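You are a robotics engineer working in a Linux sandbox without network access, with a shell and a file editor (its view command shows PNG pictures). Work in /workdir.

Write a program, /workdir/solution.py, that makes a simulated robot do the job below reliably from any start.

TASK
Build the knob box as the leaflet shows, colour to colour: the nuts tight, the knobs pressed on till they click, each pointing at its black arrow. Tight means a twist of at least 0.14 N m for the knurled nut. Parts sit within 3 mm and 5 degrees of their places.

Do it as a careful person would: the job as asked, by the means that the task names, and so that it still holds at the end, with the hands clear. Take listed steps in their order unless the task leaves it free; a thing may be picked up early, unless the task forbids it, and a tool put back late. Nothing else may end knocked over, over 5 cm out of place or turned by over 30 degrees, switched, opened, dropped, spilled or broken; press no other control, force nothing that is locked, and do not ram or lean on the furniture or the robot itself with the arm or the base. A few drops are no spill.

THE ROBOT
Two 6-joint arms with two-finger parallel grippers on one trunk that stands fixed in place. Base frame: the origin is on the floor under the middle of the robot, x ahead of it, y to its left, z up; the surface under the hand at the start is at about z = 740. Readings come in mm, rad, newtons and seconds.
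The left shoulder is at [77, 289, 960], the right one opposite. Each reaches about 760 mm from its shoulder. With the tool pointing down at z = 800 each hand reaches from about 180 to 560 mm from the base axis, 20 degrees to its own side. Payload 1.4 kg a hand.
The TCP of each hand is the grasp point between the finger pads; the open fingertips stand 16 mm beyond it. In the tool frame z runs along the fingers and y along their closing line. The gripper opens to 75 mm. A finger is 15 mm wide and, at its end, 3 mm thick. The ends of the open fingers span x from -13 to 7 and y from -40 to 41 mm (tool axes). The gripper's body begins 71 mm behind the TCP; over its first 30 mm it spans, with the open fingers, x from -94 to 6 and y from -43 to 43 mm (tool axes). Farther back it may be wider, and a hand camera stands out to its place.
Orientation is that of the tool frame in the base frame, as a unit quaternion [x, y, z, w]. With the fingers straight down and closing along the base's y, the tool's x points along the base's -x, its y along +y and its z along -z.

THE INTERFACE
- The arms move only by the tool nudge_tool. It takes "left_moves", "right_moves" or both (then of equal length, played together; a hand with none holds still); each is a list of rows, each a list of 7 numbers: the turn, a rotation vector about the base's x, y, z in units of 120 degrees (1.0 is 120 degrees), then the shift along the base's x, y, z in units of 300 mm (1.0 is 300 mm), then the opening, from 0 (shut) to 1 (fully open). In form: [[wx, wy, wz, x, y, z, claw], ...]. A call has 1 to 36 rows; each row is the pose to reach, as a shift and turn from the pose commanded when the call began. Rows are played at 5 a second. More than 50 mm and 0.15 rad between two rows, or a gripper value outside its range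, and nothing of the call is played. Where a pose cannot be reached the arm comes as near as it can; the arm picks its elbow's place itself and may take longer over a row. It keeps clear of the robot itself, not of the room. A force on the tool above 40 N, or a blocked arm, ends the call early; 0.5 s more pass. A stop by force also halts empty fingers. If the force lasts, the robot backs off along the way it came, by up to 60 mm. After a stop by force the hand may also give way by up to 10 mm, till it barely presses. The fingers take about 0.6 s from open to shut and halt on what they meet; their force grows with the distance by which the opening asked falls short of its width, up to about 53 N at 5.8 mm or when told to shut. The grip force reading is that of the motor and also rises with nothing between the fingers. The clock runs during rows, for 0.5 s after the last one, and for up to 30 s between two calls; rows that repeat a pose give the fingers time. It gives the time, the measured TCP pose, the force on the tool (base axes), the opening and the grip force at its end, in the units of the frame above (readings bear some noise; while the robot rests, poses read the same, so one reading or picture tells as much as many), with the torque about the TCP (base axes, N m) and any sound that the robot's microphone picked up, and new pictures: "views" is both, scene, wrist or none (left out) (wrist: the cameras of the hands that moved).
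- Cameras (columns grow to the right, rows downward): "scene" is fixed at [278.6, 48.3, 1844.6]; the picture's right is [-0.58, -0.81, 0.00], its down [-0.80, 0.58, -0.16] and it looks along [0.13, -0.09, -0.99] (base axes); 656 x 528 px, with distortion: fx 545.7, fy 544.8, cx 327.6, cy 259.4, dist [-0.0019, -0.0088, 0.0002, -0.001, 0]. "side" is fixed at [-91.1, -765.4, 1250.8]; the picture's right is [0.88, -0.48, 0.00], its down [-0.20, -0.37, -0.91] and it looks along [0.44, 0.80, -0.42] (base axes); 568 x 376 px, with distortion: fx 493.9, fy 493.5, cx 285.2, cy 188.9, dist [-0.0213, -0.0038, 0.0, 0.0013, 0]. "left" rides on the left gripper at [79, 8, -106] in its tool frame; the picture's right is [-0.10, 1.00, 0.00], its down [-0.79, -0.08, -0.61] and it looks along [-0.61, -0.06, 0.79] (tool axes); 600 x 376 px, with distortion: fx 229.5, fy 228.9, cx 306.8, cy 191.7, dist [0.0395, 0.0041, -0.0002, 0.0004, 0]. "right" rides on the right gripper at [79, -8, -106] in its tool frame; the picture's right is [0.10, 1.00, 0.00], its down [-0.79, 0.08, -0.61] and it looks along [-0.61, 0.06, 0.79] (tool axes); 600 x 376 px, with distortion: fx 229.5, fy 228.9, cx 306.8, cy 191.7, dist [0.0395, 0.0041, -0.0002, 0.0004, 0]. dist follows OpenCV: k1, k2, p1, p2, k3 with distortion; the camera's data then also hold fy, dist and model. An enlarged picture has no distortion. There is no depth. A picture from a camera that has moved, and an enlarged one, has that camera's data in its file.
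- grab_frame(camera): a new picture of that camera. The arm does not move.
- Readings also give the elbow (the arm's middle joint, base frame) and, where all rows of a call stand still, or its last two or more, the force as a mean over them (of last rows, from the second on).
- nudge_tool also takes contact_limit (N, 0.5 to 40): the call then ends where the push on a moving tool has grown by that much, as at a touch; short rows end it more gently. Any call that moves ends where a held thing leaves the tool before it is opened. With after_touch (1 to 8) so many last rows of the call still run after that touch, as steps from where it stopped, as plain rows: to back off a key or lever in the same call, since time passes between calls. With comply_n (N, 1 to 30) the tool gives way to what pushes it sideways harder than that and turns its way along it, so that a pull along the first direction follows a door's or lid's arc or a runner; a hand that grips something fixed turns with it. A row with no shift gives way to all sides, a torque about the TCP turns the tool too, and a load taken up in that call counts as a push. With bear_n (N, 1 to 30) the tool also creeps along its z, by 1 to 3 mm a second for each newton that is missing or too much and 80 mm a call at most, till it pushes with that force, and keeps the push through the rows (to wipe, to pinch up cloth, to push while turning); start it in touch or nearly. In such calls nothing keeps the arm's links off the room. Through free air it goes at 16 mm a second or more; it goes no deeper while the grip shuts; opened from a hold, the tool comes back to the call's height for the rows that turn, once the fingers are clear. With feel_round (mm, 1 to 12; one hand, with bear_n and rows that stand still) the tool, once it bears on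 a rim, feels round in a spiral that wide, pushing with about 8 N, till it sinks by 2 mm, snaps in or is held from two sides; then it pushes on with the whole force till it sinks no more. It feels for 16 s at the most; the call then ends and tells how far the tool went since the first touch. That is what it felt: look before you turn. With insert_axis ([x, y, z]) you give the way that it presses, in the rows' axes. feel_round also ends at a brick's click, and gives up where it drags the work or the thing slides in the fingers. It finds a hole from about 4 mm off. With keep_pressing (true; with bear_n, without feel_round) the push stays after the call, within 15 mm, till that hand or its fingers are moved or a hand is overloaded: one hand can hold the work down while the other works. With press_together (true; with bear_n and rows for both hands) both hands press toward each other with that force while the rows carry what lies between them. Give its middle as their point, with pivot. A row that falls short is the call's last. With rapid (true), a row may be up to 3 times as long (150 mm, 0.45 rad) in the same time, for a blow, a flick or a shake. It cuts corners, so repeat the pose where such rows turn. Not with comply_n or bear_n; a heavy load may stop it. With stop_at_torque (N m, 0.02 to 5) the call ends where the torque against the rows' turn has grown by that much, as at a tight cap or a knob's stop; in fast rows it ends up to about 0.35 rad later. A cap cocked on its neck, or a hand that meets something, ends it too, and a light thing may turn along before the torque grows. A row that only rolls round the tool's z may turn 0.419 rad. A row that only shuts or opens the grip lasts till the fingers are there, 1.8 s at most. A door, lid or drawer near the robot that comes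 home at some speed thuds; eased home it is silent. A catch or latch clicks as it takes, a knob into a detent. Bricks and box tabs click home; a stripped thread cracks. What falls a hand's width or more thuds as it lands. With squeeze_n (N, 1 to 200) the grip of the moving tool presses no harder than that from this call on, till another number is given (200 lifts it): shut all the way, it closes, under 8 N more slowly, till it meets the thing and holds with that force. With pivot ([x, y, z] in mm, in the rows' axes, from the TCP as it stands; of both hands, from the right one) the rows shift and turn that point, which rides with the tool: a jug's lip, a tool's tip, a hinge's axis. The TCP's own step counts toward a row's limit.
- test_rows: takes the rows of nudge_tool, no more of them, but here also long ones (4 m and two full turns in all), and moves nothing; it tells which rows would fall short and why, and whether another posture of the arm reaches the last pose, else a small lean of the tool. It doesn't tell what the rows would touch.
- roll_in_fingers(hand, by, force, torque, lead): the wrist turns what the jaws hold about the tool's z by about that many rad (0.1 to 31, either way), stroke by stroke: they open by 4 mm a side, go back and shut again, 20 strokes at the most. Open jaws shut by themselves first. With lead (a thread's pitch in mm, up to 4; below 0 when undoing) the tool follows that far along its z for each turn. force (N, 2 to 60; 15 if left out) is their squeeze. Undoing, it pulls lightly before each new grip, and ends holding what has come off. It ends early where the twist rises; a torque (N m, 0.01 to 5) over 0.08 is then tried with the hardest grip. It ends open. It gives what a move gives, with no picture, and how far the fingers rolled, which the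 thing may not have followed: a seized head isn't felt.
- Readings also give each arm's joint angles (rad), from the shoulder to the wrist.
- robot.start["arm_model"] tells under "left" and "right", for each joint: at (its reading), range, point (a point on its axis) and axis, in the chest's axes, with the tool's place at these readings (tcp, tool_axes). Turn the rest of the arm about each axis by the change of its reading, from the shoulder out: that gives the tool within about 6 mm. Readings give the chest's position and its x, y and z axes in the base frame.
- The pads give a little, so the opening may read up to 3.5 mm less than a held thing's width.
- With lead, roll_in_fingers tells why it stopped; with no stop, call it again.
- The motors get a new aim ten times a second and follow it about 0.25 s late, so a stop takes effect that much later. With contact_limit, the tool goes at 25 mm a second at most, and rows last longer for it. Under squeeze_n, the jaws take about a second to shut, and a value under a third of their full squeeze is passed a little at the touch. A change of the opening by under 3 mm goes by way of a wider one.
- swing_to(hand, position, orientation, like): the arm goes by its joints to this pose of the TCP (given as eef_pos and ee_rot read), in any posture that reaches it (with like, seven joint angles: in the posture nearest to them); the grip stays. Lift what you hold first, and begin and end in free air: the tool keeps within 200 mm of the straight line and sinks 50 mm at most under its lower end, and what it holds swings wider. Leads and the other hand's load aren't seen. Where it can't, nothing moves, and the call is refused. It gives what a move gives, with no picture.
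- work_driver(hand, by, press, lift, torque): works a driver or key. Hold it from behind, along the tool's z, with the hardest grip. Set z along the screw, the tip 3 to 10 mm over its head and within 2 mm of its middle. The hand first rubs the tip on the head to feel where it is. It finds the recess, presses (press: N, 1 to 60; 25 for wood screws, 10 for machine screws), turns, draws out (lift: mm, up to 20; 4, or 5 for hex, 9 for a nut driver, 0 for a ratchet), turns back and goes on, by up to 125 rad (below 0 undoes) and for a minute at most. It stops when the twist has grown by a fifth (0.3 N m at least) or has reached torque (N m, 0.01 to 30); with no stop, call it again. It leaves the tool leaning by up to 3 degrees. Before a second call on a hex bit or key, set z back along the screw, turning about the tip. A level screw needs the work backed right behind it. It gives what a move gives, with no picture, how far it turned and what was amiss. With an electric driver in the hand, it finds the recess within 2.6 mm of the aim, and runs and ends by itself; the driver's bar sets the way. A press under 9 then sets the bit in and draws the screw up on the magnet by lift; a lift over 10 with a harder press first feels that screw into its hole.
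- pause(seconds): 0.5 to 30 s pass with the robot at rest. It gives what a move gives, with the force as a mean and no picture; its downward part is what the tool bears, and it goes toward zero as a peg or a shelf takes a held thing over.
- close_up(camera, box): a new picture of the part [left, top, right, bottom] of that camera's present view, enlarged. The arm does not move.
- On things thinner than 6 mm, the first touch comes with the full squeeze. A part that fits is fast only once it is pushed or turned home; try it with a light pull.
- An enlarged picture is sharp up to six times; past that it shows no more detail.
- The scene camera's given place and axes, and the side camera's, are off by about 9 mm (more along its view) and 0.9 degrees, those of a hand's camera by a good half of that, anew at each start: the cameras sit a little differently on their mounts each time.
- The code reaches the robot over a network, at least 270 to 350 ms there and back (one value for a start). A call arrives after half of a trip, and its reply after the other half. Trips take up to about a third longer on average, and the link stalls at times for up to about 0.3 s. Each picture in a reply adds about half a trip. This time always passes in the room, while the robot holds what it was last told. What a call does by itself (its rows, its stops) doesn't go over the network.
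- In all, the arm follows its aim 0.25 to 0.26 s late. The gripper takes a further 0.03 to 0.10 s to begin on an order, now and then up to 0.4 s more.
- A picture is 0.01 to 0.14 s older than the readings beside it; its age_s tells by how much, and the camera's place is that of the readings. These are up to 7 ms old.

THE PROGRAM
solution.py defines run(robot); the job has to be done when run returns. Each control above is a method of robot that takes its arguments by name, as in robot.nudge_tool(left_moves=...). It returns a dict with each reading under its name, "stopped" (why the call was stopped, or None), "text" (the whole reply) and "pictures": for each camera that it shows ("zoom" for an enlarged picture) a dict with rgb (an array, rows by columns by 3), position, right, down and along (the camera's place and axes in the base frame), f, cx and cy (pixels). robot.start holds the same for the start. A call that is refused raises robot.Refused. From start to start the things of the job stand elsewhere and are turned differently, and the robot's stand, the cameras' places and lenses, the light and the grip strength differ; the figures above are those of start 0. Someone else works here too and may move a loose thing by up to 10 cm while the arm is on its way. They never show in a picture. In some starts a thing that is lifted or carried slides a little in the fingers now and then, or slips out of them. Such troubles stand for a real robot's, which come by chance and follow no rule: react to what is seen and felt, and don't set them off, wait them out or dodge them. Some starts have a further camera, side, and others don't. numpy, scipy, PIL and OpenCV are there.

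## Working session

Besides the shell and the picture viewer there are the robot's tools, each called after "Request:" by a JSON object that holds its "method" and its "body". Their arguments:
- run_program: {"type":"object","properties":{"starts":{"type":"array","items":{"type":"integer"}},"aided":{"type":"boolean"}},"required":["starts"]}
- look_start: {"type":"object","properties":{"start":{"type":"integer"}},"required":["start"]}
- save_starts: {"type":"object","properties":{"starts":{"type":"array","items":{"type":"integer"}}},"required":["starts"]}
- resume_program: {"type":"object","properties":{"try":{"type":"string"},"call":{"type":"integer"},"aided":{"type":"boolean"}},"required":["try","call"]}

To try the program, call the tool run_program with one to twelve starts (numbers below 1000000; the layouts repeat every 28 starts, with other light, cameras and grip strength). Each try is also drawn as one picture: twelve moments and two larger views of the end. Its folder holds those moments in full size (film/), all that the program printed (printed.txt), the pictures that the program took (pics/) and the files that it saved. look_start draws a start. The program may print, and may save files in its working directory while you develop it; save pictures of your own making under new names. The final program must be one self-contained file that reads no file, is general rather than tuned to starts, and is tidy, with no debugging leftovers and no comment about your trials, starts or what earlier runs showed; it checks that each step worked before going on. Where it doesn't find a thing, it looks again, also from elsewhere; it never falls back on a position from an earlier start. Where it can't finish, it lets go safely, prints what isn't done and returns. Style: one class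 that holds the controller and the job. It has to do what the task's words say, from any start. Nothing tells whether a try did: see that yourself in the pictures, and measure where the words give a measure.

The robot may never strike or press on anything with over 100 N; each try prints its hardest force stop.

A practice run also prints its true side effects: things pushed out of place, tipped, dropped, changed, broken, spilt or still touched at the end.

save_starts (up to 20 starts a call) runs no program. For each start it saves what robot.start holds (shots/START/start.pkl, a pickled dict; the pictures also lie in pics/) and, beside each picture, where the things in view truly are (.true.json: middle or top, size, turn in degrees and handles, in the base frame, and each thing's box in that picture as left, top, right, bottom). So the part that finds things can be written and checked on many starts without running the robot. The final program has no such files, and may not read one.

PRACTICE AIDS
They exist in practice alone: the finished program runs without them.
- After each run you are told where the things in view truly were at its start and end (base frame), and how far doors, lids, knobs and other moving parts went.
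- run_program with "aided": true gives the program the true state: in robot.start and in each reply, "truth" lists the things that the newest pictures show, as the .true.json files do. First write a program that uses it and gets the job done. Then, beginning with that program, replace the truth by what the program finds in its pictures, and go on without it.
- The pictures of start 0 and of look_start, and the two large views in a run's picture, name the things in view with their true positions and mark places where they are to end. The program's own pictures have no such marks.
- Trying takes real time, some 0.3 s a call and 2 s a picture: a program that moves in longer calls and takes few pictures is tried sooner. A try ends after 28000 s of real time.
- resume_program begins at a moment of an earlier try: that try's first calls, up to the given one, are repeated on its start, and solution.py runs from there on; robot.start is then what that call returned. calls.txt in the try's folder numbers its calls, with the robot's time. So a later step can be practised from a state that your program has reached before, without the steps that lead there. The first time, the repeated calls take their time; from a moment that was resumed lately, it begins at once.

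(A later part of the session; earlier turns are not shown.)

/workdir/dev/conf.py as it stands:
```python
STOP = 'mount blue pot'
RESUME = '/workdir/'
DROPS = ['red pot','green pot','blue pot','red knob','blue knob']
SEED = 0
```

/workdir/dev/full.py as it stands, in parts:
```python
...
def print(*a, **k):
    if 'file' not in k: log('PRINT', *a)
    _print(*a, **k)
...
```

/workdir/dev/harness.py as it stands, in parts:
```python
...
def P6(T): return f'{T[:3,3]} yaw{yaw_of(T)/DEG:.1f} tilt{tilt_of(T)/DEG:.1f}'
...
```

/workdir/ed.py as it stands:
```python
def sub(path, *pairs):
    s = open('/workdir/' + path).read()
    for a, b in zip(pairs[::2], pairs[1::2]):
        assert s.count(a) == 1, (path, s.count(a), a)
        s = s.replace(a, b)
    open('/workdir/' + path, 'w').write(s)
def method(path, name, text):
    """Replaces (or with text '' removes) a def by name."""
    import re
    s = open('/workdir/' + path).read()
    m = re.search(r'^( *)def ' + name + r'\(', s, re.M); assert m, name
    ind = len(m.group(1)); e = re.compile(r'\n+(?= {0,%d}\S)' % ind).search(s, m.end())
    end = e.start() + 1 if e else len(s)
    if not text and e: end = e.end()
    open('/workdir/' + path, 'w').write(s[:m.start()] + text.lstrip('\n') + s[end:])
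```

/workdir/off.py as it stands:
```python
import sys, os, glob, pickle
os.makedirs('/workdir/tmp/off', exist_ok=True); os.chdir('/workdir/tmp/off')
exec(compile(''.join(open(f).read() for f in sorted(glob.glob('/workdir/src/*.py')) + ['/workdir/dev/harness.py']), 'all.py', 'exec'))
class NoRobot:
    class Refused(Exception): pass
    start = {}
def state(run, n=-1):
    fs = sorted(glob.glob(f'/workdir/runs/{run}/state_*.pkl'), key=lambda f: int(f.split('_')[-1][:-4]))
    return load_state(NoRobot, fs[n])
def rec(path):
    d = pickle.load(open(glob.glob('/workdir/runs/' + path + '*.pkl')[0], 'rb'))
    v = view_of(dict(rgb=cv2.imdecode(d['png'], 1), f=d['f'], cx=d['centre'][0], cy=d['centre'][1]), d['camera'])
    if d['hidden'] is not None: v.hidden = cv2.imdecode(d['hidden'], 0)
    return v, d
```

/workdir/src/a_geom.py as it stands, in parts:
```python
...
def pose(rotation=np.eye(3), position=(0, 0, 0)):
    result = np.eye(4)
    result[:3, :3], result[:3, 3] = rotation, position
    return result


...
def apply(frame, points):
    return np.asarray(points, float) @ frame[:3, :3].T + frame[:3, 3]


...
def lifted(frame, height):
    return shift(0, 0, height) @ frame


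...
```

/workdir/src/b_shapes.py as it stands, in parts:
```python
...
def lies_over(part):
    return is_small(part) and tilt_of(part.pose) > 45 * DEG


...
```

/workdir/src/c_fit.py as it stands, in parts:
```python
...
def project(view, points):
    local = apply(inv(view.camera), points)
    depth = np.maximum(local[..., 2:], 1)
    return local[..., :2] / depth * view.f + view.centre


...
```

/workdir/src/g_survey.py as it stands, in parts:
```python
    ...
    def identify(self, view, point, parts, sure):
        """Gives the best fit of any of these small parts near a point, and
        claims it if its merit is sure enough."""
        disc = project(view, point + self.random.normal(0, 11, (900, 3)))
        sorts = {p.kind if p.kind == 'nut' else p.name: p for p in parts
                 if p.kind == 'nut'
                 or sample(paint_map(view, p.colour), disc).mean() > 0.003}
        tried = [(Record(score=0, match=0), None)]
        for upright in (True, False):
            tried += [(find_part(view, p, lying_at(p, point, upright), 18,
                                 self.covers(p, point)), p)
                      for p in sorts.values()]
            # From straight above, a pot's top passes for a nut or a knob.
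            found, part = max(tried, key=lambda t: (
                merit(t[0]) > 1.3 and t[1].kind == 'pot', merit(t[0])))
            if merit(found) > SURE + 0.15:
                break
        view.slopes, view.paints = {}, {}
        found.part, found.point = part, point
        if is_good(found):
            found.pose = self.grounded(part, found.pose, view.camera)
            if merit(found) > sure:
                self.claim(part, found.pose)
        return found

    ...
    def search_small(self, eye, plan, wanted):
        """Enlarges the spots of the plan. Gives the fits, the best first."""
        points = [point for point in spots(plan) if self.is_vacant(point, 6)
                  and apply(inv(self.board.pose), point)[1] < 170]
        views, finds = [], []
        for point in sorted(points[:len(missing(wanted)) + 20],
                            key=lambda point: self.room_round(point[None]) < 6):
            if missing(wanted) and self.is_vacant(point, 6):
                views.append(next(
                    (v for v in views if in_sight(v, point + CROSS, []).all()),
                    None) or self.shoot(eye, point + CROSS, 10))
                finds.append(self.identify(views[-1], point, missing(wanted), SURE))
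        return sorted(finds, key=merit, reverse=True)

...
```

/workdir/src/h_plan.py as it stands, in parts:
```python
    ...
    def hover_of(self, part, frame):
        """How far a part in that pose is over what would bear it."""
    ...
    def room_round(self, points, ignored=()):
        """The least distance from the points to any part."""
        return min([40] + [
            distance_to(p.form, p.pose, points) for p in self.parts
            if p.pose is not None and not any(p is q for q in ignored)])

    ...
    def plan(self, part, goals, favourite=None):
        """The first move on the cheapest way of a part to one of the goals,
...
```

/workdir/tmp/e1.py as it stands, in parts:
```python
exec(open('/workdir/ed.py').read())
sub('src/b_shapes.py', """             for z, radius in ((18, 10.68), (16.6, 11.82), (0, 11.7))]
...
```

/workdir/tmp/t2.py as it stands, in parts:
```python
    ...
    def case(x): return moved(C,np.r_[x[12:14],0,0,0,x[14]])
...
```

```bash
cd /workdir && export OMP_NUM_THREADS=1 OPENBLAS_NUM_THREADS=1 && (python3 dry.py 0 1 2 3 4 5 6 7 8 9 > tmp/s1.txt 2>&1 & python3 dry.py 10 11 12 13 14 15 16 17 18 19 > tmp/s2.txt 2>&1; wait; cat tmp/s1.txt tmp/s2.txt | cut -c1-330)
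```

```text
left 230.0
left 230.0
right 230.0
right 230.00000000000003
0 bpot:l0 case:r-10 rpot:r40> rpot:l0 ypot:l0 gpot:l0 bpot:l0 panel:l20 rnut:l0 ynut:l27> ynut:l0 gnut:r0 bnut:r0 rknob:r20> rknob:l0 yknob:r10 gknob:r0 bknob:r0 7s
1 yknob:r0 case:l0 rpot:l0 ypot:l27 gpot:l27 bpot:l10 panel:l20 rnut:l0 ynut:l0 gnut:r0 bnut:r0 rknob:r10 yknob:r0 gknob:r0 bknob:r10 7s
2 gknob:l0 case:r10 rpot:l0 ypot:l0 gpot:l0 bpot:l34> bpot:r0 PULL panel:l34 rnut:l0 ynut:l0 gnut:r80 gnut:l0 bnut:r0 rknob:r20> rknob:r10 yknob:r0 gknob:l0 bknob:r27> bknob:r0 8s
3 rpot:l40> rpot:l0 ypot:l20 gpot:l0 bpot:l20 panel:r27 rnut:l0 ynut:l0 gnut:r0 bnut:r0 rknob:r10 yknob:r0 gknob:r20> gknob:r0 bknob:r0 7s
4 ypot:l0 case:l0 rpot:l0 ypot:l0 gpot:l10 bpot:l27 panel:l10 rnut:l0 ynut:l0 gnut:r0 bnut:r0 rknob:r20> rknob:r10 yknob:r0 gknob:r0 bknob:r27> bknob:r0 8s
5 gpot:l0 case:r0 rpot:l0 ypot:l34> ypot:l0 gpot:l0 bpot:l10 panel:r27 rnut:l0 ynut:l0 gnut:r0 bnut:r0 rknob:r20> rknob:l0 yknob:r0 gknob:r0 bknob:r20> bknob:r0 7s
6 gknob:r0 case:l0 rpot:l0 ypot:l0 gpot:r20 bpot:l0 PULL panel:l45 rnut:l0 ynut:l0 gnut:r0 bnut:r0 rknob:r10 yknob:r0 gknob:r0 bknob:r0 6s
7 rpot:l0 yknob:r0 case:l40 rpot:l0 ypot:l0 gpot:l0 bpot:l27 panel:l27 rnut:l0 ynut:l20> ynut:l0 gnut:r0 bnut:r0 rknob:r10 yknob:r0 gknob:r0 bknob:r10 8s
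8 bpot:l0 case:l0 rpot:l34 ypot:l20 gpot:r45> gpot:r0 bpot:l0 PULL panel:r40 rnut:l20> rnut:l0 ynut:l0 gnut:r0 bnut:r20> bnut:r0 rknob:r20> rknob:r10 yknob:r0 gknob:r0 bknob:r10 7s
9 case:r0 rpot:l20 ypot:l34 gpot:l0 bpot:l0 panel:r27 rnut:l0 ynut:l0 gnut:r0 bnut:r0 rknob:r10 yknob:r0 gknob:r0 bknob:r10 6s
10 gpot:l0 case:r0 rpot:l10 ypot:l0 gpot:l0 bpot:l0 panel:r27 rnut:l0 ynut:l0 gnut:r0 bnut:r0 rknob:r0 yknob:r0 gknob:r0 bknob:r0 6s
11 case:r0 rpot:l27 ypot:l-10 gpot:r10 bpot:l45> bpot:r0 PULL panel:l45 rnut:l0 ynut:l27> ynut:l0 gnut:r0 bnut:r0 rknob:r20> rknob:l0 yknob:r27> yknob:r0 gknob:r80 gknob:l0 bknob:r0 8s
12 rpot:l0 yknob:r0 case:l10 rpot:l0 ypot:r40> ypot:l0 gpot:l0 bpot:l34 panel:l27 rnut:l0 ynut:l0 gnut:r0 bnut:r0 rknob:r10 yknob:r0 gknob:r0 bknob:r10 8s
13 case:l0> case:r0 rpot:r20 ypot:l45> ypot:l0 gpot:l27 bpot:l10 PULL panel:l45 rnut:l0 ynut:l350 ynut:l0 gnut:r0 bnut:r27> bnut:r0 rknob:r0 yknob:r10 gknob:r0 bknob:r0 7s
14 yknob:l0 case:l34> case:l0 rpot:l0 ypot:l0 gpot:l10 bpot:l10 panel:l10 rnut:l0 ynut:l0 gnut:r0 bnut:r0 rknob:l27> rknob:l0 yknob:l0 gknob:r0 bknob:l0 8s
15 gpot:l0 yknob:r0 case:l20 rpot:l0 ypot:l20 gpot:l0 bpot:l45> bpot:r0 PULL panel:l45 rnut:l0 ynut:l80 ynut:r0 gnut:r0 bnut:r0 rknob:r10 yknob:r0 gknob:r0 bknob:r20> bknob:r0 7s
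16 yknob:r0 case:l0 rpot:r45> rpot:l0 ypot:l0 gpot:l0 bpot:l20 PULL panel:l45 rnut:l20> rnut:l0 ynut:l20> ynut:l0 gnut:r20> gnut:r0 bnut:r0 rknob:r10 yknob:r0 gknob:r0 bknob:r0 8s
17 case:l0 rpot:l34 ypot:l-10 gpot:l0 bpot:l10 PULL panel:l45 rnut:l0 ynut:l0 gnut:r20> gnut:r0 bnut:r20> bnut:r0 rknob:r27> rknob:l0 yknob:r0 gknob:r0 bknob:r27> bknob:r0 7s
18 yknob:r0 gknob:r0 case:l0 rpot:l0 ypot:l20 gpot:l0 bpot:l10 panel:l20 rnut:l0 ynut:l20> ynut:l0 gnut:r0 bnut:r0 rknob:r10 yknob:r0 gknob:r0 bknob:r0 7s
19 case:r0 rpot:l34 ypot:l0 gpot:l0 bpot:l0 panel:l20 rnut:l0 ynut:l20> ynut:l0 gnut:r0 bnut:r0 rknob:r10 yknob:r10 gknob:r0 bknob:r20> bknob:r0 7s
```

```bash
cd /workdir && export OMP_NUM_THREADS=1 OPENBLAS_NUM_THREADS=1 && cat > tmp/e2.py <<'EOF'
exec(open('/workdir/ed.py').read())
sub('src/g_survey.py', """        disc = project(view, point""", """        if not self.panel.built and self.room_round(point[None]) < 6:
            # The marks in the empty pockets pass for nuts and knobs.
            parts = [part for part in parts if part.kind == 'pot']
        disc = project(view, point""")
EOF
python3 tmp/e2.py && (python3 surv.py 33 41 > tmp/s1.txt 2>&1 & python3 surv.py 42 43 > tmp/s2.txt 2>&1; wait; cat tmp/s1.txt tmp/s2.txt); for s in 3 6 11 15; do echo == $s; grep -E "DROPPED|CHECK|PRINT|STEP" runs/028_start$s/log.txt | cut -c1-220 | head -40; done
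```

```text
33 36 pics 13s [12.3 16.5  0.4] ['red nut MISSING'] [(2.03, 'green nut', [508.0, 352.0]), (1.43, 'red nut', [456.0, -294.0]), (1.07, 'red nut', [652.0, -454.0]), (1.05, 'red nut', [557.0, 339.0]), (0.97, 'red nut', [238.0, 482.0]), (0.94, 'red nut', [551.0, -376.0]), (0.93, 'red nut', [570.0, -462.0]), (0.91, 'red nut', [366.0, -502.0])]
41 33 pics 13s [7.9 2.8 0.2] ['red nut MISSING'] [(1.33, 'red nut', [425.0, -290.0]), (1.25, 'red nut', [772.0, -84.0]), (1.22, 'red nut', [772.0, -39.0]), (1.17, 'red nut', [770.0, -16.0]), (1.12, 'red nut', [772.0, -62.0]), (1.09, 'red nut', [770.0, -112.0]), (1.06, 'red nut', [768.0, -140.0]), (1.03, 'red nut', [768.0, -166.0])]
42 33 pics 12s [-6.7  3.1  0.3] ['red nut MISSING'] [(1.97, 'green nut', [410.0, 562.0]), (1.31, 'red nut', [712.0, 15.0]), (1.25, 'red nut', [708.0, -8.0]), (1.14, 'red nut', [558.0, -276.0]), (1.05, 'red nut', [640.0, -430.0]), (1.02, 'red nut', [690.0, -168.0]), (0.98, 'red nut', [400.0, -384.0]), (0.95, 'red nut', [538.0, -190.0]), (0.94, 'red nut', [708.0, -30.0]), (0.9, 'red nut', [179.0, -320.0])]
43 23 pics 11s [ 0.7 -0.8  0.2] [] []
== 3
[0 0] STEP find_board 
[8 5] CHECK 8 calls 
[10 14] STEP calibrate panel
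[39 96] STEP survey_all 
[53 96] CHECK 14 calls ok green pot [391.0, 209.0, 765.0] t26; ok green knob [394.0, -214.0, 753.0] t27
[54 114] STEP prepare_case 
[71 169] STEP stand_up red knob
[78 185]    DROPPED red knob row 16 of 18 [331.1, -236.1, 779.1]
[79 186] PRINT Mishap: dropped
[205 295] CHECK 124 calls BAD green potentiometer [391.0, 209.0, 765.0] t26 off 999; BAD green knob [394.0, -214.0, 753.0] t27 off 422 t173
[222 378] STEP stand_up green knob
[222 378] PRINT Mishap: no hand can get at the green knob
[237 378] CHECK 15 calls ok green pot [391.0, 209.0, 765.0] t26; ok green knob [394.0, -214.0, 753.0] t27
[252 420] STEP stand_up blue knob
[258 435]    DROPPED blue knob row 13 of 16 [329.3, -301.5, 781.5]
[259 436] PRINT Mishap: dropped
[275 440] CHECK 14 calls ok green pot [391.0, 209.0, 765.0] t26
[290 480] STEP mount red pot
[303 502]   DROPPED red pot row 7 of 20 [517.8, 19.4, 875.5]
[304 503] PRINT Mishap: dropped
[320 508] CHECK 14 calls ok green pot [391.0, 209.0, 765.0] t26
[349 572] STEP mount yellow pot
[379 613] STEP mount green pot
[389 632]   DROPPED green pot row 14 of 36 [372.2, 98.4, 852.9]
[390 633] PRINT Mishap: dropped
[405 638] CHECK 13 calls ok green pot [394.0, 121.0, 766.0] t24
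[431 689] STEP mount blue pot
[444 710]   DROPPED blue pot row 6 of 28 [560.1, 151.6, 848.9]
[445 711] PRINT Mishap: dropped
[459 716] CHECK 12 calls ok blue pot [563.0, 250.0, 761.0] t90
[470 745] PRINT Mishap: the fingers shut to 22.5 mm on the blue pot
[486 754] CHECK 12 calls ok blue pot [565.0, 250.0, 761.0] t90
[496 782] PRINT Mishap: the fingers shut to 0.0 mm on the blue pot
[509 787] CHECK 12 calls 
[534 837] STEP withdraw 
[535 842] PRINT The box is built.
== 6
[0 0] STEP find_board 
[8 5] CHECK 8 calls 
[10 14] STEP calibrate panel
[39 102] STEP survey_all 
[55 102] CHECK 16 calls 
[56 123] STEP prepare_case 
[91 207] STEP stand_up red knob
[97 221]    DROPPED red knob row 6 of 18 [425.4, -225.9, 838.9]
[98 222] PRINT Mishap: dropped
[116 226] CHECK 16 calls 
[131 269] STEP stand_up blue knob
[137 282]    DROPPED blue knob row 6 of 28 [451.0, -143.2, 836.1]
[138 284] PRINT Mishap: dropped
[155 288] CHECK 15 calls 
[171 333] STEP mount red pot
[180 350]   DROPPED red pot row 16 of 21 [354.5, 88.4, 818.9]
[181 351] PRINT Mishap: dropped
[209 356] CHECK 26 calls ok red pot [349.0, 89.0, 770.0] t40
[237 420] STEP mount yellow pot
[265 459] STEP mount green pot
[277 483]   DROPPED green pot row 12 of 14 [353.7, -23.0, 806.9]
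[278 484] PRINT Mishap: dropped
[398 568] CHECK 118 calls BAD green potentiometer [358.0, -13.0, 767.0] t73 off 999
[401 608] PRINT Mishap: the green pot is not seen in its place
[525 688] CHECK 123 calls BAD green potentiometer [358.0, -13.0, 767.0] t73 off 999
[528 737] PRINT Mishap: the green pot is not seen in its place
[652 819] CHECK 123 calls BAD green potentiometer [358.0, -13.0, 767.0] t73 off 999
[655 867] PRINT Mishap: the green pot is not seen in its place
[655 867] STEP mount blue pot
[666 892]   DROPPED blue pot row 13 of 36 [473.9, 190.3, 845.6]
[667 893] PRINT Mishap: dropped
[788 971] CHECK 119 calls BAD green potentiometer [358.0, -13.0, 767.0] t73 off 87 t52
[816 1056] STEP withdraw 
[817 1062] PRINT The box is built.
== 11
[0 0] STEP find_board 
[7 4] CHECK 7 calls 
[9 13] STEP calibrate panel
[38 98] STEP survey_all 
[95 138] CHECK 57 calls ok yellow pot [484.0, 378.0, 765.0] t21; BAD yellow knob [446.0, -124.0, 754.0] t33 off 6 t169; ok green knob [432.0, -224.0, 752.0] t90
[96 164] STEP prepare_case 
[99 170] PRINT Mishap: the case is not where it was
[160 216] CHECK 60 calls ok yellow pot [484.0, 378.0, 765.0] t21; ok yellow knob [446.0, -124.0, 754.0] t33; ok green knob [432.0, -224.0, 752.0] t90
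[196 328] STEP stand_up red knob
[202 344]    DROPPED red knob row 15 of 20 [286.2, -205.3, 786.8]
[203 346] PRINT Mishap: dropped
[271 391] CHECK 66 calls ok yellow pot [484.0, 378.0, 765.0] t21; ok red knob [305.0, -142.0, 749.0] t180; ok yellow knob [446.0, -124.0, 754.0] t33; ok green knob [432.0, -224.0, 752.0] t90
[281 439] PRINT Mishap: the fingers shut to 0.0 mm on the red knob
[346 489] CHECK 64 calls ok yellow pot [484.0, 378.0, 765.0] t21; ok red knob [305.0, -142.0, 749.0] t180; ok yellow knob [446.0, -124.0, 754.0] t33; ok green knob [432.0, -224.0, 752.0] t90
[387 589] STEP stand_up green knob
[400 616] PRINT Mishap: green knob not upright
[458 659] CHECK 58 calls ok yellow pot [484.0, 378.0, 765.0] t21; ok yellow knob [446.0, -124.0, 754.0] t33; ok green knob [251.0, -6.0, 749.0] t180
[467 698] PRINT Mishap: the way is out of the left reach
[470 704] PRINT Mishap: stopped in row 11 (left hand): the held thing left the tool; the commanded pose is now the measured one
[554 749] CHECK 82 calls ok yellow pot [484.0, 378.0, 765.0] t21; BAD knurled nut [465.0, 302.0, 753.0] t0 off 16 t2; ok yellow knob [446.0, -124.0, 754.0] t33
[571 815] STEP stand_up blue knob
[581 835]    DROPPED blue knob row 16 of 25 [293.9, -259.3, 835.8]
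[582 836] PRINT Mishap: dropped
[641 879] CHECK 57 calls ok yellow pot [484.0, 378.0, 765.0] t21; ok yellow knob [446.0, -124.0, 754.0] t33
[657 926] STEP mount red pot
[669 950]   DROPPED red pot row 27 of 32 [352.2, 76.5, 821.4]
[670 952] PRINT Mishap: dropped
[734 1002] CHECK 62 calls ok red pot [328.0, 85.0, 766.0] t86; ok yellow pot [484.0, 378.0, 765.0] t21; ok yellow knob [446.0, -124.0, 754.0] t33
[734 1002] PRINT Mishap: no hand can get at the red pot
[796 1077] CHECK 60 calls ok red pot [328.0, 85.0, 766.0] t86; ok yellow pot [484.0, 378.0, 765.0] t21; ok yellow knob [446.0, -124.0, 754.0] t33
[796 1077] PRINT Mishap: no hand can get at the red pot
[858 1147] CHECK 60 calls ok red pot [328.0, 85.0, 766.0] t86; ok yellow pot [484.0, 378.0, 765.0] t21; ok yellow knob [446.0, -124.0, 754.0] t33
[858 1147] PRINT Mishap: no hand can get at the red pot
[858 1147] STEP mount yellow pot
[888 1217] STEP mount green pot
[899 1241]   DROPPED green pot row 9 of 13 [348.8, -35.1, 808.2]
[900 1242] PRINT Mishap: dropped
[1002 1286] CHECK 100 calls ok red pot [328.0, 85.0, 766.0] t86; ok green pot [326.0, -35.0, 767.0] t90; ok yellow knob [446.0, -124.0, 754.0] t33
[1002 1286] PRINT Mishap: no hand can get at the green pot
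[1104 1406] CHECK 100 calls ok red pot [328.0, 85.0, 766.0] t86; ok green pot [326.0, -35.0, 767.0] t90; ok yellow knob [446.0, -124.0, 754.0] t33
== 15
[0 0] STEP find_board 
[8 5] CHECK 8 calls 
[10 16] STEP calibrate panel
[39 100] STEP survey_all 
[95 131] CHECK 56 calls ok green nut [444.0, 349.0, 750.0] t90; BAD knurled nut [471.0, -283.0, 753.0] t0 off 16 t2; BAD knurled nut [567.0, -303.0, 753.0] t0 off 20 t2
[96 158] STEP prepare_case 
[107 178]     DROPPED green pot row 10 of 13 [337.3, 216.1, 793.4]
[108 179] PRINT Mishap: dropped
[172 222] CHECK 57 calls ok green nut [444.0, 349.0, 750.0] t90
[238 381] STEP stand_up yellow nut
[253 411] STEP stand_up red knob
[259 428]    DROPPED red knob row 18 of 22 [297.4, -177.5, 783.3]
[260 429] PRINT Mishap: dropped
[318 464] CHECK 56 calls BAD knurled nut [262.0, 2.0, 744.0] t180 off 12 t1; BAD knurled nut [471.0, -283.0, 753.0] t0 off 79 t2; BAD knurled nut [567.0, -303.0, 753.0] t0 off 20 t2
[321 492] PRINT Mishap: the red knob is not where it was
[379 527] CHECK 57 calls BAD knurled nut [262.0, 2.0, 744.0] t180 off 12 t1; BAD knurled nut [471.0, -283.0, 753.0] t0 off 20 t2; BAD knurled nut [567.0, -303.0, 753.0] t0 off 22 t2
[398 581] STEP stand_up blue knob
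[408 600]    DROPPED blue knob row 9 of 17 [376.3, -259.9, 834.5]
[409 601] PRINT Mishap: dropped
[465 634] CHECK 54 calls BAD knurled nut [262.0, 2.0, 744.0] t180 off 12 t1; BAD knurled nut [471.0, -283.0, 753.0] t0 off 78 t2; BAD knurled nut [567.0, -303.0, 753.0] t0 off 21 t2
[487 691] STEP mount red pot
[497 710]   DROPPED red pot row 5 of 20 [452.3, 144.6, 845.0]
[498 711] PRINT Mishap: dropped
[553 743] CHECK 53 calls BAD knurled nut [262.0, 2.0, 744.0] t180 off 12 t1; BAD knurled nut [471.0, -283.0, 753.0] t0 off 81 t2; BAD knurled nut [567.0, -303.0, 753.0] t0 off 18 t2
[581 807] STEP mount yellow pot
[611 850] STEP mount green pot
[641 892] STEP mount blue pot
[654 915]    DROPPED blue pot row 8 of 21 [493.1, 202.0, 876.2]
[655 916] PRINT Mishap: dropped
[712 949] CHECK 55 calls BAD knurled nut [262.0, 2.0, 744.0] t180 off 12 t1; BAD knurled nut [471.0, -283.0, 753.0] t0 off 18 t2; BAD knurled nut [567.0, -303.0, 753.0] t0 off 19 t2
[743 1021] STEP withdraw 
[744 1027] PRINT The box is built.
```

```bash
cd /workdir && export OMP_NUM_THREADS=1 OPENBLAS_NUM_THREADS=1 && python3 - <<'EOF'
exec(open('/workdir/ed.py').read())
sub('src/g_survey.py', "point)[1] < 170]", "point)[1] < 135]")
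EOF
ls runs/028_start11/*.pkl runs/028_start6/*.pkl; cat > tmp/t1.py <<'EOF'
exec(open('/workdir/off.py').read())
b = state('028_start11', -1)
print(b.dev_done)
for k in range(-1,-4,-1):
    b = state('028_start11', k)
    for p in b.pots:
        if p.pose is not None and lies_over(p):
            print(k, p.name, P6(p.pose), 'hover', b.hover_of(p, p.pose), p.pose[:3,2], p.pose[:3,1])
            p.pose = lifted(p.pose, -b.hover_of(p, p.pose))
            print('  mid', apply(p.pose, [0,-4.5,20]), P6(b.case.pose))
            try:
                m = b.plan(p, ()); print('  ', m.arm.name, m.grasp.width, m.grasp.lean, m.final, P6(m.goal), P6(p.pose @ m.grasp.tool))
            except RuntimeError as e: print('  ', e)
EOF
python3 tmp/t1.py
```

```text
runs/028_start11/state_196.pkl
runs/028_start11/state_38.pkl
runs/028_start11/state_387.pkl
runs/028_start11/state_571.pkl
runs/028_start11/state_657.pkl
runs/028_start11/state_888.pkl
runs/028_start11/state_9.pkl
runs/028_start11/state_96.pkl
runs/028_start6/state_10.pkl
runs/028_start6/state_131.pkl
runs/028_start6/state_171.pkl
runs/028_start6/state_237.pkl
runs/028_start6/state_265.pkl
runs/028_start6/state_39.pkl
runs/028_start6/state_56.pkl
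runs/028_start6/state_816.pkl
runs/028_start6/state_91.pkl
['find_board ', 'calibrate panel', 'survey_all ', 'prepare_case ', 'stand_up red knob', 'stand_up green knob', 'stand_up blue knob', 'mount yellow pot']
-1 red pot [346.3  95.  751.8] yaw0.3 tilt86.4 hover -11.478621756452185 [-1.   0.   0.1] [ 0.  1. -0.]
  mid [326.2  91.2 764.7] [343.2  -2.7 739.5] yaw-90.5 tilt0.0
   left 33 300 True [270.  220.  745.9] yaw30.3 tilt30.0 [334.2  90.8 774. ] yaw-1.8 tilt153.6
```

```bash
cd /workdir && CAP=7200 ./mk "" && cat dev/conf.py
```

```text
2184 solution.py
STOP = ''
RESUME = '/workdir/'
DROPS = []
SEED = 0
CAP = 7200
```

Request:
{"method": "run_program", "body": {"starts": [56,60,61,63,65,70], "aided": true}}

```text
start 56: the program ran to its end; ended at 1925 s after 979 calls; force stops 0; side effects: none; picture: runs/029_start56/film.png
truly, at the start (base frame, mm): knob box case middle [257.0, -121.0, 752.0], turned 89.0 degrees; red potentiometer middle [619.0, -12.0, 769.0], turned 114.0 degrees; yellow potentiometer middle [454.0, 312.0, 769.0], turned -178.0 degrees; green potentiometer middle [474.0, 213.0, 769.0], turned -127.0 degrees; blue potentiometer middle [326.0, 101.0, 760.0], turned 108.0 degrees; front panel middle [543.0, 65.0, 758.0], turned -90.0 degrees; knurled nut middle [465.0, 375.0, 753.0], turned -90.0 degrees; red knob middle [565.0, -124.0, 758.0], turned 179.0 degrees; knurled nut middle [623.0, 304.0, 753.0], turned -105.0 degrees; yellow knob middle [446.0, -69.0, 758.0], turned -70.0 degrees; knurled nut middle [447.0, -211.0, 753.0], turned -90.0 degrees; green knob middle [445.0, -153.0, 758.0], turned -20.0 degrees; knurled nut middle [488.0, -259.0, 753.0], turned -144.0 degrees; blue knob middle [502.0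, -105.0, 758.0], turned 129.0 degrees; blue wiping cloth middle [525.0, -438.0, 754.0], its own corners [[651.0, -549.0, 741.0], [653.0, -358.0, 741.0], [401.0, -347.0, 741.0], [395.0, -506.0, 741.0]], 45% lying open
truly, at the end (base frame, mm): knob box case middle [353.0, 4.0, 752.0], turned -89.0 degrees; red potentiometer middle [351.0, 88.0, 768.0], turned -92.0 degrees; yellow potentiometer middle [352.0, 32.0, 768.0], turned -92.0 degrees; green potentiometer middle [352.0, -24.0, 768.0], turned -91.0 degrees; blue potentiometer middle [353.0, -80.0, 768.0], turned -92.0 degrees; front panel middle [353.0, 4.0, 765.0], turned -89.0 degrees; knurled nut middle [356.0, 88.0, 770.0], turned -154.0 degrees; red knob middle [356.0, 88.0, 784.0], turned -89.0 degrees; knurled nut middle [356.0, 32.0, 770.0], turned -173.0 degrees; yellow knob middle [356.0, 32.0, 784.0], turned -90.0 degrees; knurled nut middle [357.0, -24.0, 770.0], turned -103.0 degrees; green knob middle [357.0, -24.0, 784.0], turned -89.0 degrees; knurled nut middle [357.0, -80.0, 770.0], turned -157.0 degrees; blue knob middle [357.0, -80.0, 784.0], turned -90.0 degrees; blue wiping cloth middle [525.0, -438.0, 754.0], its own corners [[651.0, -549.0, 741.0], [653.0, -358.0, 741.0], [401.0, -347.0, 741.0], [395.0, -506.0, 741.0]], 45% lying open
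Mishap: stopped in row 1 (left hand): the held thing left the tool; the commanded pose is now the measured one
The box is built.

start 60: the program ran to its end; ended at 1967 s after 988 calls; force stops 0; side effects: none; picture: runs/029_start60/film.png
truly, at the start (base frame, mm): knob box case middle [450.0, 165.0, 761.0], turned -90.0 degrees; red potentiometer middle [276.0, 171.0, 760.0], turned 83.0 degrees; yellow potentiometer middle [344.0, 123.0, 760.0], turned -24.0 degrees; green potentiometer middle [385.0, 390.0, 763.0], turned -25.0 degrees; blue potentiometer middle [623.0, 249.0, 769.0], turned -135.0 degrees; front panel middle [543.0, 165.0, 758.0], turned -90.0 degrees; knurled nut middle [494.0, 448.0, 753.0], turned 117.0 degrees; red knob middle [556.0, -79.0, 758.0], turned -76.0 degrees; knurled nut middle [564.0, 450.0, 753.0], turned -106.0 degrees; yellow knob middle [431.0, -28.0, 758.0], turned 0.0 degrees; knurled nut middle [376.0, -208.0, 744.0], turned 91.0 degrees; green knob middle [456.0, -95.0, 758.0], turned -129.0 degrees; knurled nut middle [561.0, -229.0, 744.0], turned 77.0 degrees; blue knob middle [544.0, 5.0, 758.0], turned -163.0 degrees; blue wiping cloth middle [525.0, -338.0, 754.0], its own corners [[651.0, -449.0, 741.0], [653.0, -258.0, 741.0], [401.0, -247.0, 741.0], [395.0, -406.0, 741.0]], 45% lying open; knob project board middle [555.0, 165.0, 748.0], turned -90.0 degrees
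truly, at the end (base frame, mm): knob box case middle [341.0, 6.0, 752.0], turned -90.0 degrees; red potentiometer middle [339.0, 90.0, 768.0], turned -92.0 degrees; yellow potentiometer middle [339.0, 34.0, 768.0], turned -93.0 degrees; green potentiometer middle [339.0, -22.0, 768.0], turned -93.0 degrees; blue potentiometer middle [339.0, -78.0, 768.0], turned -90.0 degrees; front panel middle [341.0, 6.0, 765.0], turned -90.0 degrees; knurled nut middle [344.0, 34.0, 770.0], turned 60.0 degrees; red knob middle [344.0, 90.0, 784.0], turned -89.0 degrees; knurled nut middle [344.0, 90.0, 770.0], turned -126.0 degrees; yellow knob middle [344.0, 34.0, 784.0], turned -90.0 degrees; knurled nut middle [344.0, -22.0, 770.0], turned 80.0 degrees; green knob middle [344.0, -22.0, 784.0], turned -89.0 degrees; knurled nut middle [344.0, -78.0, 770.0], turned -41.0 degrees; blue knob middle [344.0, -78.0, 784.0], turned -90.0 degrees; blue wiping cloth middle [525.0, -338.0, 754.0], its own corners [[651.0, -449.0, 741.0], [653.0, -258.0, 741.0], [401.0, -247.0, 741.0], [395.0, -406.0, 741.0]], 45% lying open; knob project board middle [555.0, 165.0, 748.0], turned -90.0 degrees
Mishap: the blue knob does not go down
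The box is built.

start 61: the program ran to its end; ended at 2557 s after 1628 calls; force stops 0; side effects: none; picture: runs/029_start61/film.png
truly, at the start (base frame, mm): knob box case middle [376.0, -81.0, 757.0], turned -179.0 degrees; red potentiometer middle [392.0, 226.0, 765.0], turned -76.0 degrees; yellow potentiometer middle [611.0, 25.0, 769.0], turned 157.0 degrees; green potentiometer middle [302.0, 139.0, 760.0], turned -34.0 degrees; blue potentiometer middle [506.0, 145.0, 769.0], turned -142.0 degrees; front panel middle [543.0, -35.0, 758.0], turned -90.0 degrees; knurled nut middle [494.0, 338.0, 744.0], turned -69.0 degrees; red knob middle [599.0, -233.0, 758.0], turned -158.0 degrees; knurled nut middle [591.0, 278.0, 753.0], turned -137.0 degrees; yellow knob middle [445.0, -195.0, 758.0], turned -140.0 degrees; knurled nut middle [447.0, -311.0, 753.0], turned -90.0 degrees; green knob middle [454.0, -253.0, 758.0], turned -65.0 degrees; knurled nut middle [511.0, -290.0, 753.0], turned 100.0 degrees; blue knob middle [590.0, -182.0, 758.0], turned 161.0 degrees; blue wiping cloth middle [525.0, -538.0, 754.0], its own corners [[651.0, -649.0, 741.0], [653.0, -458.0, 741.0], [401.0, -447.0, 741.0], [395.0, -606.0, 741.0]], 45% lying open; knob project board middle [555.0, -35.0, 748.0], turned -90.0 degrees
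truly, at the end (base frame, mm): knob box case middle [352.0, -3.0, 752.0], turned -90.0 degrees; red potentiometer middle [351.0, 81.0, 768.0], turned -92.0 degrees; yellow potentiometer middle [351.0, 25.0, 768.0], turned -92.0 degrees; green potentiometer middle [351.0, -31.0, 768.0], turned -92.0 degrees; blue potentiometer middle [351.0, -87.0, 768.0], turned -93.0 degrees; front panel middle [353.0, -3.0, 765.0], turned -90.0 degrees; knurled nut middle [356.0, 81.0, 770.0], turned -158.0 degrees; red knob middle [356.0, 81.0, 784.0], turned -90.0 degrees; knurled nut middle [356.0, 25.0, 770.0], turned 31.0 degrees; yellow knob middle [356.0, 25.0, 784.0], turned -90.0 degrees; knurled nut middle [356.0, -87.0, 770.0], turned -93.0 degrees; green knob middle [356.0, -31.0, 784.0], turned -90.0 degrees; knurled nut middle [356.0, -31.0, 770.0], turned 90.0 degrees; blue knob middle [356.0, -87.0, 784.0], turned -90.0 degrees; blue wiping cloth middle [525.0, -538.0, 754.0], its own corners [[651.0, -649.0, 741.0], [653.0, -458.0, 741.0], [401.0, -447.0, 741.0], [395.0, -606.0, 741.0]], 45% lying open
Mishap: the green pot is not where it was
Mishap: the box is not where it was
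Mishap: the box is not where it was
Mishap: the blue knob is not where it was
Mishap: no hand can get at the blue knob
Mishap: no hand can get at the blue knob
Mishap: the blue knob is not where it was
The box is built.

start 63: the program ran to its end; ended at 1983 s after 1011 calls; force stops 0; side effects: none; picture: runs/029_start63/film.png
truly, at the start (base frame, mm): knob box case middle [629.0, 41.0, 761.0], turned -91.0 degrees; red potentiometer middle [362.0, 144.0, 760.0], turned 132.0 degrees; yellow potentiometer middle [471.0, 165.0, 769.0], turned -45.0 degrees; green potentiometer middle [392.0, 335.0, 765.0], turned -142.0 degrees; blue potentiometer middle [610.0, 227.0, 769.0], turned 172.0 degrees; front panel middle [543.0, 65.0, 758.0], turned -90.0 degrees; knurled nut middle [460.0, 343.0, 753.0], turned -90.0 degrees; red knob middle [503.0, -155.0, 758.0], turned -55.0 degrees; knurled nut middle [603.0, 321.0, 753.0], turned 50.0 degrees; yellow knob middle [332.0, -35.0, 749.0], turned -127.0 degrees; knurled nut middle [447.0, -250.0, 753.0], turned -9.0 degrees; green knob middle [271.0, -59.0, 749.0], turned -27.0 degrees; knurled nut middle [558.0, -185.0, 753.0], turned 176.0 degrees; blue knob middle [484.0, -82.0, 758.0], turned -57.0 degrees; blue wiping cloth middle [525.0, -438.0, 754.0], its own corners [[651.0, -549.0, 741.0], [653.0, -358.0, 741.0], [401.0, -347.0, 741.0], [395.0, -506.0, 741.0]], 45% lying open; knob project board middle [555.0, 65.0, 748.0], turned -90.0 degrees
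truly, at the end (base frame, mm): knob box case middle [337.0, 2.0, 752.0], turned -91.0 degrees; red potentiometer middle [337.0, 86.0, 768.0], turned -93.0 degrees; yellow potentiometer middle [336.0, 30.0, 768.0], turned -93.0 degrees; green potentiometer middle [335.0, -26.0, 768.0], turned -93.0 degrees; blue potentiometer middle [335.0, -82.0, 768.0], turned -93.0 degrees; front panel middle [337.0, 2.0, 765.0], turned -91.0 degrees; knurled nut middle [341.0, 86.0, 770.0], turned -163.0 degrees; red knob middle [341.0, 86.0, 784.0], turned -91.0 degrees; knurled nut middle [341.0, 30.0, 770.0], turned -20.0 degrees; yellow knob middle [341.0, 30.0, 784.0], turned -89.0 degrees; knurled nut middle [339.0, -82.0, 770.0], turned -21.0 degrees; green knob middle [340.0, -26.0, 784.0], turned -90.0 degrees; knurled nut middle [340.0, -26.0, 770.0], turned -64.0 degrees; blue knob middle [339.0, -82.0, 784.0], turned -91.0 degrees; blue wiping cloth middle [525.0, -438.0, 754.0], its own corners [[651.0, -549.0, 741.0], [653.0, -358.0, 741.0], [401.0, -347.0, 741.0], [395.0, -506.0, 741.0]], 45% lying open
Mishap: the red pot is not where it was
Mishap: the blue knob does not go down
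The box is built.

start 65: the program ran to its end; ended at 1807 s after 885 calls; force stops 0; side effects: none; picture: runs/029_start65/film.png
truly, at the start (base frame, mm): knob box case middle [349.0, -7.0, 756.0], turned -145.0 degrees; red potentiometer middle [583.0, 139.0, 769.0], turned -79.0 degrees; yellow potentiometer middle [635.0, 94.0, 769.0], turned -34.0 degrees; green potentiometer middle [372.0, 297.0, 760.0], turned -135.0 degrees; blue potentiometer middle [434.0, 136.0, 769.0], turned 30.0 degrees; front panel middle [543.0, -35.0, 758.0], turned -90.0 degrees; knurled nut middle [453.0, 294.0, 753.0], turned -69.0 degrees; red knob middle [551.0, -248.0, 758.0], turned -84.0 degrees; knurled nut middle [550.0, 301.0, 753.0], turned -177.0 degrees; yellow knob middle [428.0, -140.0, 758.0], turned 101.0 degrees; knurled nut middle [422.0, -282.0, 753.0], turned 8.0 degrees; green knob middle [337.0, -173.0, 749.0], turned -85.0 degrees; knurled nut middle [533.0, -363.0, 753.0], turned -43.0 degrees; blue knob middle [559.0, -203.0, 758.0], turned -134.0 degrees; blue wiping cloth middle [525.0, -538.0, 754.0], its own corners [[651.0, -649.0, 741.0], [653.0, -458.0, 741.0], [401.0, -447.0, 741.0], [395.0, -606.0, 741.0]], 45% lying open; knob project board middle [555.0, -35.0, 748.0], turned -90.0 degrees
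truly, at the end (base frame, mm): knob box case middle [348.0, -5.0, 752.0], turned -91.0 degrees; red potentiometer middle [348.0, 79.0, 768.0], turned -93.0 degrees; yellow potentiometer middle [347.0, 23.0, 768.0], turned -93.0 degrees; green potentiometer middle [346.0, -33.0, 768.0], turned -93.0 degrees; blue potentiometer middle [345.0, -89.0, 768.0], turned -94.0 degrees; front panel middle [349.0, -6.0, 765.0], turned -91.0 degrees; knurled nut middle [352.0, 23.0, 770.0], turned -140.0 degrees; red knob middle [353.0, 79.0, 784.0], turned -91.0 degrees; knurled nut middle [353.0, 79.0, 770.0], turned 47.0 degrees; yellow knob middle [352.0, 23.0, 784.0], turned -91.0 degrees; knurled nut middle [351.0, -33.0, 770.0], turned -7.0 degrees; green knob middle [351.0, -33.0, 784.0], turned -91.0 degrees; knurled nut middle [350.0, -89.0, 770.0], turned 6.0 degrees; blue knob middle [350.0, -89.0, 784.0], turned -91.0 degrees; blue wiping cloth middle [525.0, -538.0, 754.0], its own corners [[651.0, -649.0, 741.0], [653.0, -458.0, 741.0], [401.0, -447.0, 741.0], [395.0, -606.0, 741.0]], 45% lying open
The box is built.

start 70: the program ran to its end; ended at 1889 s after 950 calls; force stops 0; side effects: none; picture: runs/029_start70/film.png
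truly, at the start (base frame, mm): knob box case middle [641.0, 144.0, 761.0], turned 100.0 degrees; red potentiometer middle [537.0, 479.0, 769.0], turned -131.0 degrees; yellow potentiometer middle [298.0, 247.0, 760.0], turned 35.0 degrees; green potentiometer middle [549.0, 356.0, 769.0], turned 25.0 degrees; blue potentiometer middle [334.0, 166.0, 760.0], turned -87.0 degrees; front panel middle [543.0, 165.0, 758.0], turned -90.0 degrees; knurled nut middle [415.0, 416.0, 753.0], turned -12.0 degrees; red knob middle [554.0, -13.0, 758.0], turned 55.0 degrees; knurled nut middle [425.0, 561.0, 744.0], turned -43.0 degrees; yellow knob middle [332.0, 59.0, 749.0], turned -161.0 degrees; knurled nut middle [437.0, -95.0, 753.0], turned -55.0 degrees; green knob middle [476.0, -41.0, 758.0], turned 76.0 degrees; knurled nut middle [536.0, -126.0, 753.0], turned -48.0 degrees; blue knob middle [503.0, 3.0, 758.0], turned -110.0 degrees; blue wiping cloth middle [525.0, -338.0, 754.0], its own corners [[651.0, -449.0, 741.0], [653.0, -258.0, 741.0], [401.0, -247.0, 741.0], [395.0, -406.0, 741.0]], 45% lying open; knob project board middle [555.0, 165.0, 748.0], turned -90.0 degrees
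truly, at the end (base frame, mm): knob box case middle [343.0, 6.0, 752.0], turned -90.0 degrees; red potentiometer middle [342.0, 90.0, 768.0], turned -92.0 degrees; yellow potentiometer middle [342.0, 34.0, 768.0], turned -92.0 degrees; green potentiometer middle [342.0, -22.0, 768.0], turned -92.0 degrees; blue potentiometer middle [342.0, -78.0, 768.0], turned -92.0 degrees; front panel middle [344.0, 6.0, 765.0], turned -90.0 degrees; knurled nut middle [347.0, 34.0, 770.0], turned -77.0 degrees; red knob middle [347.0, 90.0, 784.0], turned -90.0 degrees; knurled nut middle [347.0, 90.0, 770.0], turned -171.0 degrees; yellow knob middle [347.0, 34.0, 784.0], turned -90.0 degrees; knurled nut middle [347.0, -22.0, 770.0], turned -125.0 degrees; green knob middle [347.0, -22.0, 784.0], turned -90.0 degrees; knurled nut middle [347.0, -78.0, 770.0], turned 179.0 degrees; blue knob middle [347.0, -78.0, 784.0], turned -89.0 degrees; blue wiping cloth middle [525.0, -338.0, 754.0], its own corners [[651.0, -449.0, 741.0], [653.0, -258.0, 741.0], [401.0, -247.0, 741.0], [395.0, -406.0, 741.0]], 45% lying open; knob project board middle [555.0, 165.0, 748.0], turned -90.0 degrees
The box is built.
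```

```bash
cd /workdir; for s in 56 60 63; do echo == $s; ./lg 029_start$s 700 | grep -B14 -A3 "PRINT Mishap" | grep -v SURVEY | cut -c1-600; done
```

```text
== 56
[55 114] site_case 
[55 114] relocate blue pot
[55 114] pick blue pot 
[55 114] plan blue pot left lean 0 w 9 final True [330. 220. 740.] yaw120.0 tilt0.0
[56 118] travel left [314.5 100.3 815.6] miss [2. 2.2 0.8 0.2 -0.2 -0.2]
[57 118] find 0057_067 blue pot s0.84 m1.09 n272 d [0. -2.9 0.3 0.1 0.2 -1.1] [314.4 97.4 740.3] yaw107.6 tilt0.5 0.2s
[57 118] plan blue pot left lean 0 w 9 final True [330. 220. 740.] yaw120.0 tilt0.0
[59 122] grip left (15,) 15.1 F [0.4 -0.3 0.5]
[62 125] lower [-1.2 1.1 3.8] (-2.1 1.6 z0.8 F1) (-2.8 0.3 z-0.3 F3) (-1.9 1.3 z-0.6 F4) rot [-0.6 -0.6 0.2]
[63 127] grip left (0, 30) 7.3 F [-1.1 0.6 4.2]
[63 127] put_down left 
[64 130] travel left [328.3 220.5 795.] miss [0.7 0.5 0. -0.1 0.2 -0.]
[65 131] NOTE nudge_tool ['stopped in row 1 (left hand): the held thing left the tool; the commanded pose is now the measured one']
[66 132] ERR put_down stopped in row 1 (left hand): the held thing left the tool; the commanded pose is now the measured one
[66 132] PRINT Mishap: stopped in row 1 (left hand): the held thing left the tool; the commanded pose is now the measured one
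[66 132] withdraw 
[68 137] travel left [210. 330. 960.] miss [-0.7 0.1 3. 0.1 -0.2 0.3]
[68 137] survey 
== 60
[914 1842] settle [0.4 -1. -0.9 -0.2 -0.1 0.1]
[915 1844] grip left (0, 30) 22.9 F [0.2 -0.1 0.8]
[916 1847] travel left [342.2 -80.9 829.7] miss [0.7 1.5 0.2 0. -0.1 0.3]
[917 1847] find 0917_266 blue knob s0.74 m0.93 n141 d [0.5 -0.1 -3.4 -0.2 0.7 -0.] [343.2 -82.1 808.3] yaw-90.0 tilt0.9 0.2s
[917 1847] find 0917_267 blue knob s0.73 m0.93 n141 d [0.2 -0. -0.2 -0. -0.2 -0.] [343.4 -82.2 808.1] yaw-90.0 tilt0.7 0.0s
[918 1847] find 0918_268 case s0.69 m0.93 n843 d [1.6 -1.3 -0.1 0.5 0.2 -0.2] [341.6 2.2 740.8] yaw-89.8 tilt0.5 0.7s
[925 1857] lower [-1.4 0. 33.1] (-1.8 -0.4 z28.1 F0) (1.2 -2.1 z25.5 F1) (-1.4 0.1 z19.2 F0) (-0.5 0.6 z16.7 F0) (1.0 -0.5 z15.9 F0) (0.8 -1.2 z15.0 F3) (0.9 -1.6 z14.9 F4) rot [0.2 0.1 -0.2]
[925 1857] wiggle left 5
[929 1868] lower [0.7 -0.7 15.5] (2.5 -1.6 z15.5 F1) (2.6 -1.9 z15.2 F4) rot [0.2 0.2 -0.]
[929 1868] wiggle left 8
[934 1880] lower [2.7 0.4 17.1] (2.7 -2.8 z16.7 F0) (2.9 -1.9 z15.3 F4) (2.4 -1.8 z14.6 F5) rot [0.5 0.7 -0.1]
[934 1880] wiggle left 11
[940 1893] lower [2.2 1.3 15.6] (1.5 0.1 z15.2 F1) (1.9 -0.2 z14.9 F0) (2.3 -0.8 z14.7 F3) (2.5 -0.8 z14.4 F5) rot [0.2 0.6 -0.2]
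[940 1893] ERR fit_in the blue knob does not go down
[940 1893] PRINT Mishap: the blue knob does not go down
[940 1893] withdraw 
[942 1899] travel left [325.5 221.5 776.3] miss [-1.3 1.3 0.4 0.1 -0.1 -0.2]
[948 1906] lower [1.3 -1.3 14.6] (-0.5 -0.5 z11.9 F2) (-0.3 -0.4 z8.2 F2) (-0.0 -0.6 z5.1 F1) (-0.5 0.7 z2.1 F1) (-0.4 0.5 z0.2 F4) (-0.4 0.3 z-0.3 F6) rot [-0. 0. -0.1]
== 63
[39 92] survey 
[56 92] CHECK 17 calls ok green pot [392.0, 335.0, 765.0] t22
[57 113] STATE survey_all real 158s cpu 33s
[57 113] STEP prepare_case 
[57 113] site_case 
[57 113] relocate red pot
[57 113] pick red pot 
[57 113] plan red pot left lean 0 w 9 final True [330. 220. 740.] yaw150.0 tilt0.0
[58 117] travel left [369.5 142.1 816.] miss [0.7 -0.6 -0. -0.3 -0. -0.1]
[59 117] find 0059_068 red pot s0.08 m0.03 n194 d [9.6 -31.3 21. -0.8 6.3 -3.5] [380.4 110.4 761.5] yaw128.9 tilt4.1 0.2s
[59 117] find 0059_069 red pot s0.09 m0.07 n248 d [27.4 -4.2 6.6 6.2 -12.3 7.2] [398.3 137.5 747.1] yaw139.3 tilt15.9 0.2s
[59 117] find 0059_070 red pot s0.36 m0.24 n139 d [16.4 8.3 17.8 -23.2 56.6 14.3] [389.7 164.7 761.6] yaw3.5 tilt58.0 2.3s
[59 117] ERR pick the red pot is not where it was
[59 117] PRINT Mishap: the red pot is not where it was
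[59 117] withdraw 
[60 124] travel left [210. 330. 960.] miss [-0.4 0.2 -1. -0. 0.4 -0.2]
[60 124] survey 
--
[925 1831] settle [-0. 0.4 0.6 0.2 -0. -0.1]
[926 1832] grip right (0, 30) 23.0 F [-1.1 -0.7 0.5]
[927 1835] travel right [340.6 -80.9 828.9] miss [0.2 0.5 0.1 -0. -0.3 -0.3]
[928 1835] find 0928_277 blue knob s0.80 m1.00 n133 d [-1.4 0.2 -1. -0.5 0.2 -0.1] [340.9 -80.7 811.2] yaw-90.7 tilt0.6 0.1s
[928 1835] find 0928_278 blue knob s0.80 m1.00 n133 d [0. 0. -0. 0. -0. 0.] [340.9 -80.7 811.2] yaw-90.7 tilt0.6 0.0s
[929 1835] find 0929_279 case s0.74 m0.43 n432 d [0.1 2.4 -1.3 0.2 -1. 0.8] [341.2 6. 740.] yaw-90.2 tilt1.0 1.3s
[937 1846] lower [-2.3 -2.5 36.4] (-0.3 1.1 z34.8 F-0) (0.4 2.4 z31.7 F1) (-0.5 0.8 z26.3 F1) (-0.8 2.0 z23.2 F2) (-0.6 -0.0 z19.6 F0) (-0.5 0.7 z16.9 F1) (0.1 0.3 z14.2 F0) (-0.0 0.6 z13.7 F4) rot [0.1 0. -0.1]
[937 1846] wiggle right 5
[942 1858] lower [-0.2 0.3 14.5] (-0.0 0.1 z14.2 F1) (0.0 0.1 z13.7 F4) (-0.2 0.7 z13.6 F7) rot [-0.3 -0.3 0.2]
[942 1858] wiggle right 8
[947 1870] lower [0.5 -0.7 14.4] (0.1 -0.2 z14.1 F1) (-0.0 0.1 z13.9 F2) (0.1 -0.1 z13.7 F4) rot [0.3 0. 0.1]
[947 1870] wiggle right 11
[951 1880] lower [-1.7 1.2 14.2] (-1.4 0.6 z14.0 F2) (-1.2 0.3 z13.6 F4) rot [-0.4 -0.4 0.]
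[951 1880] ERR fit_in the blue knob does not go down
[951 1880] PRINT Mishap: the blue knob does not go down
[951 1880] withdraw 
[953 1885] travel right [476.2 -80.9 782.4] miss [-1.1 0.6 0.3 0.1 0.2 0.3]
[961 1893] lower [1.1 -0.6 14.7] (0.3 -1.2 z12.2 F1) (-0.4 -0.9 z7.5 F0) (0.0 -1.3 z5.7 F1) (-1.2 -2.6 z0.1 F1) (-1.1 -2.1 z-0.2 F3) (-1.3 -1.4 z-0.6 F3) (-1.0 -1.5 z-0.6 F3) (-0.8 -1.2 z-0.8 F5) rot [0.5 -0.5 0.2]
```

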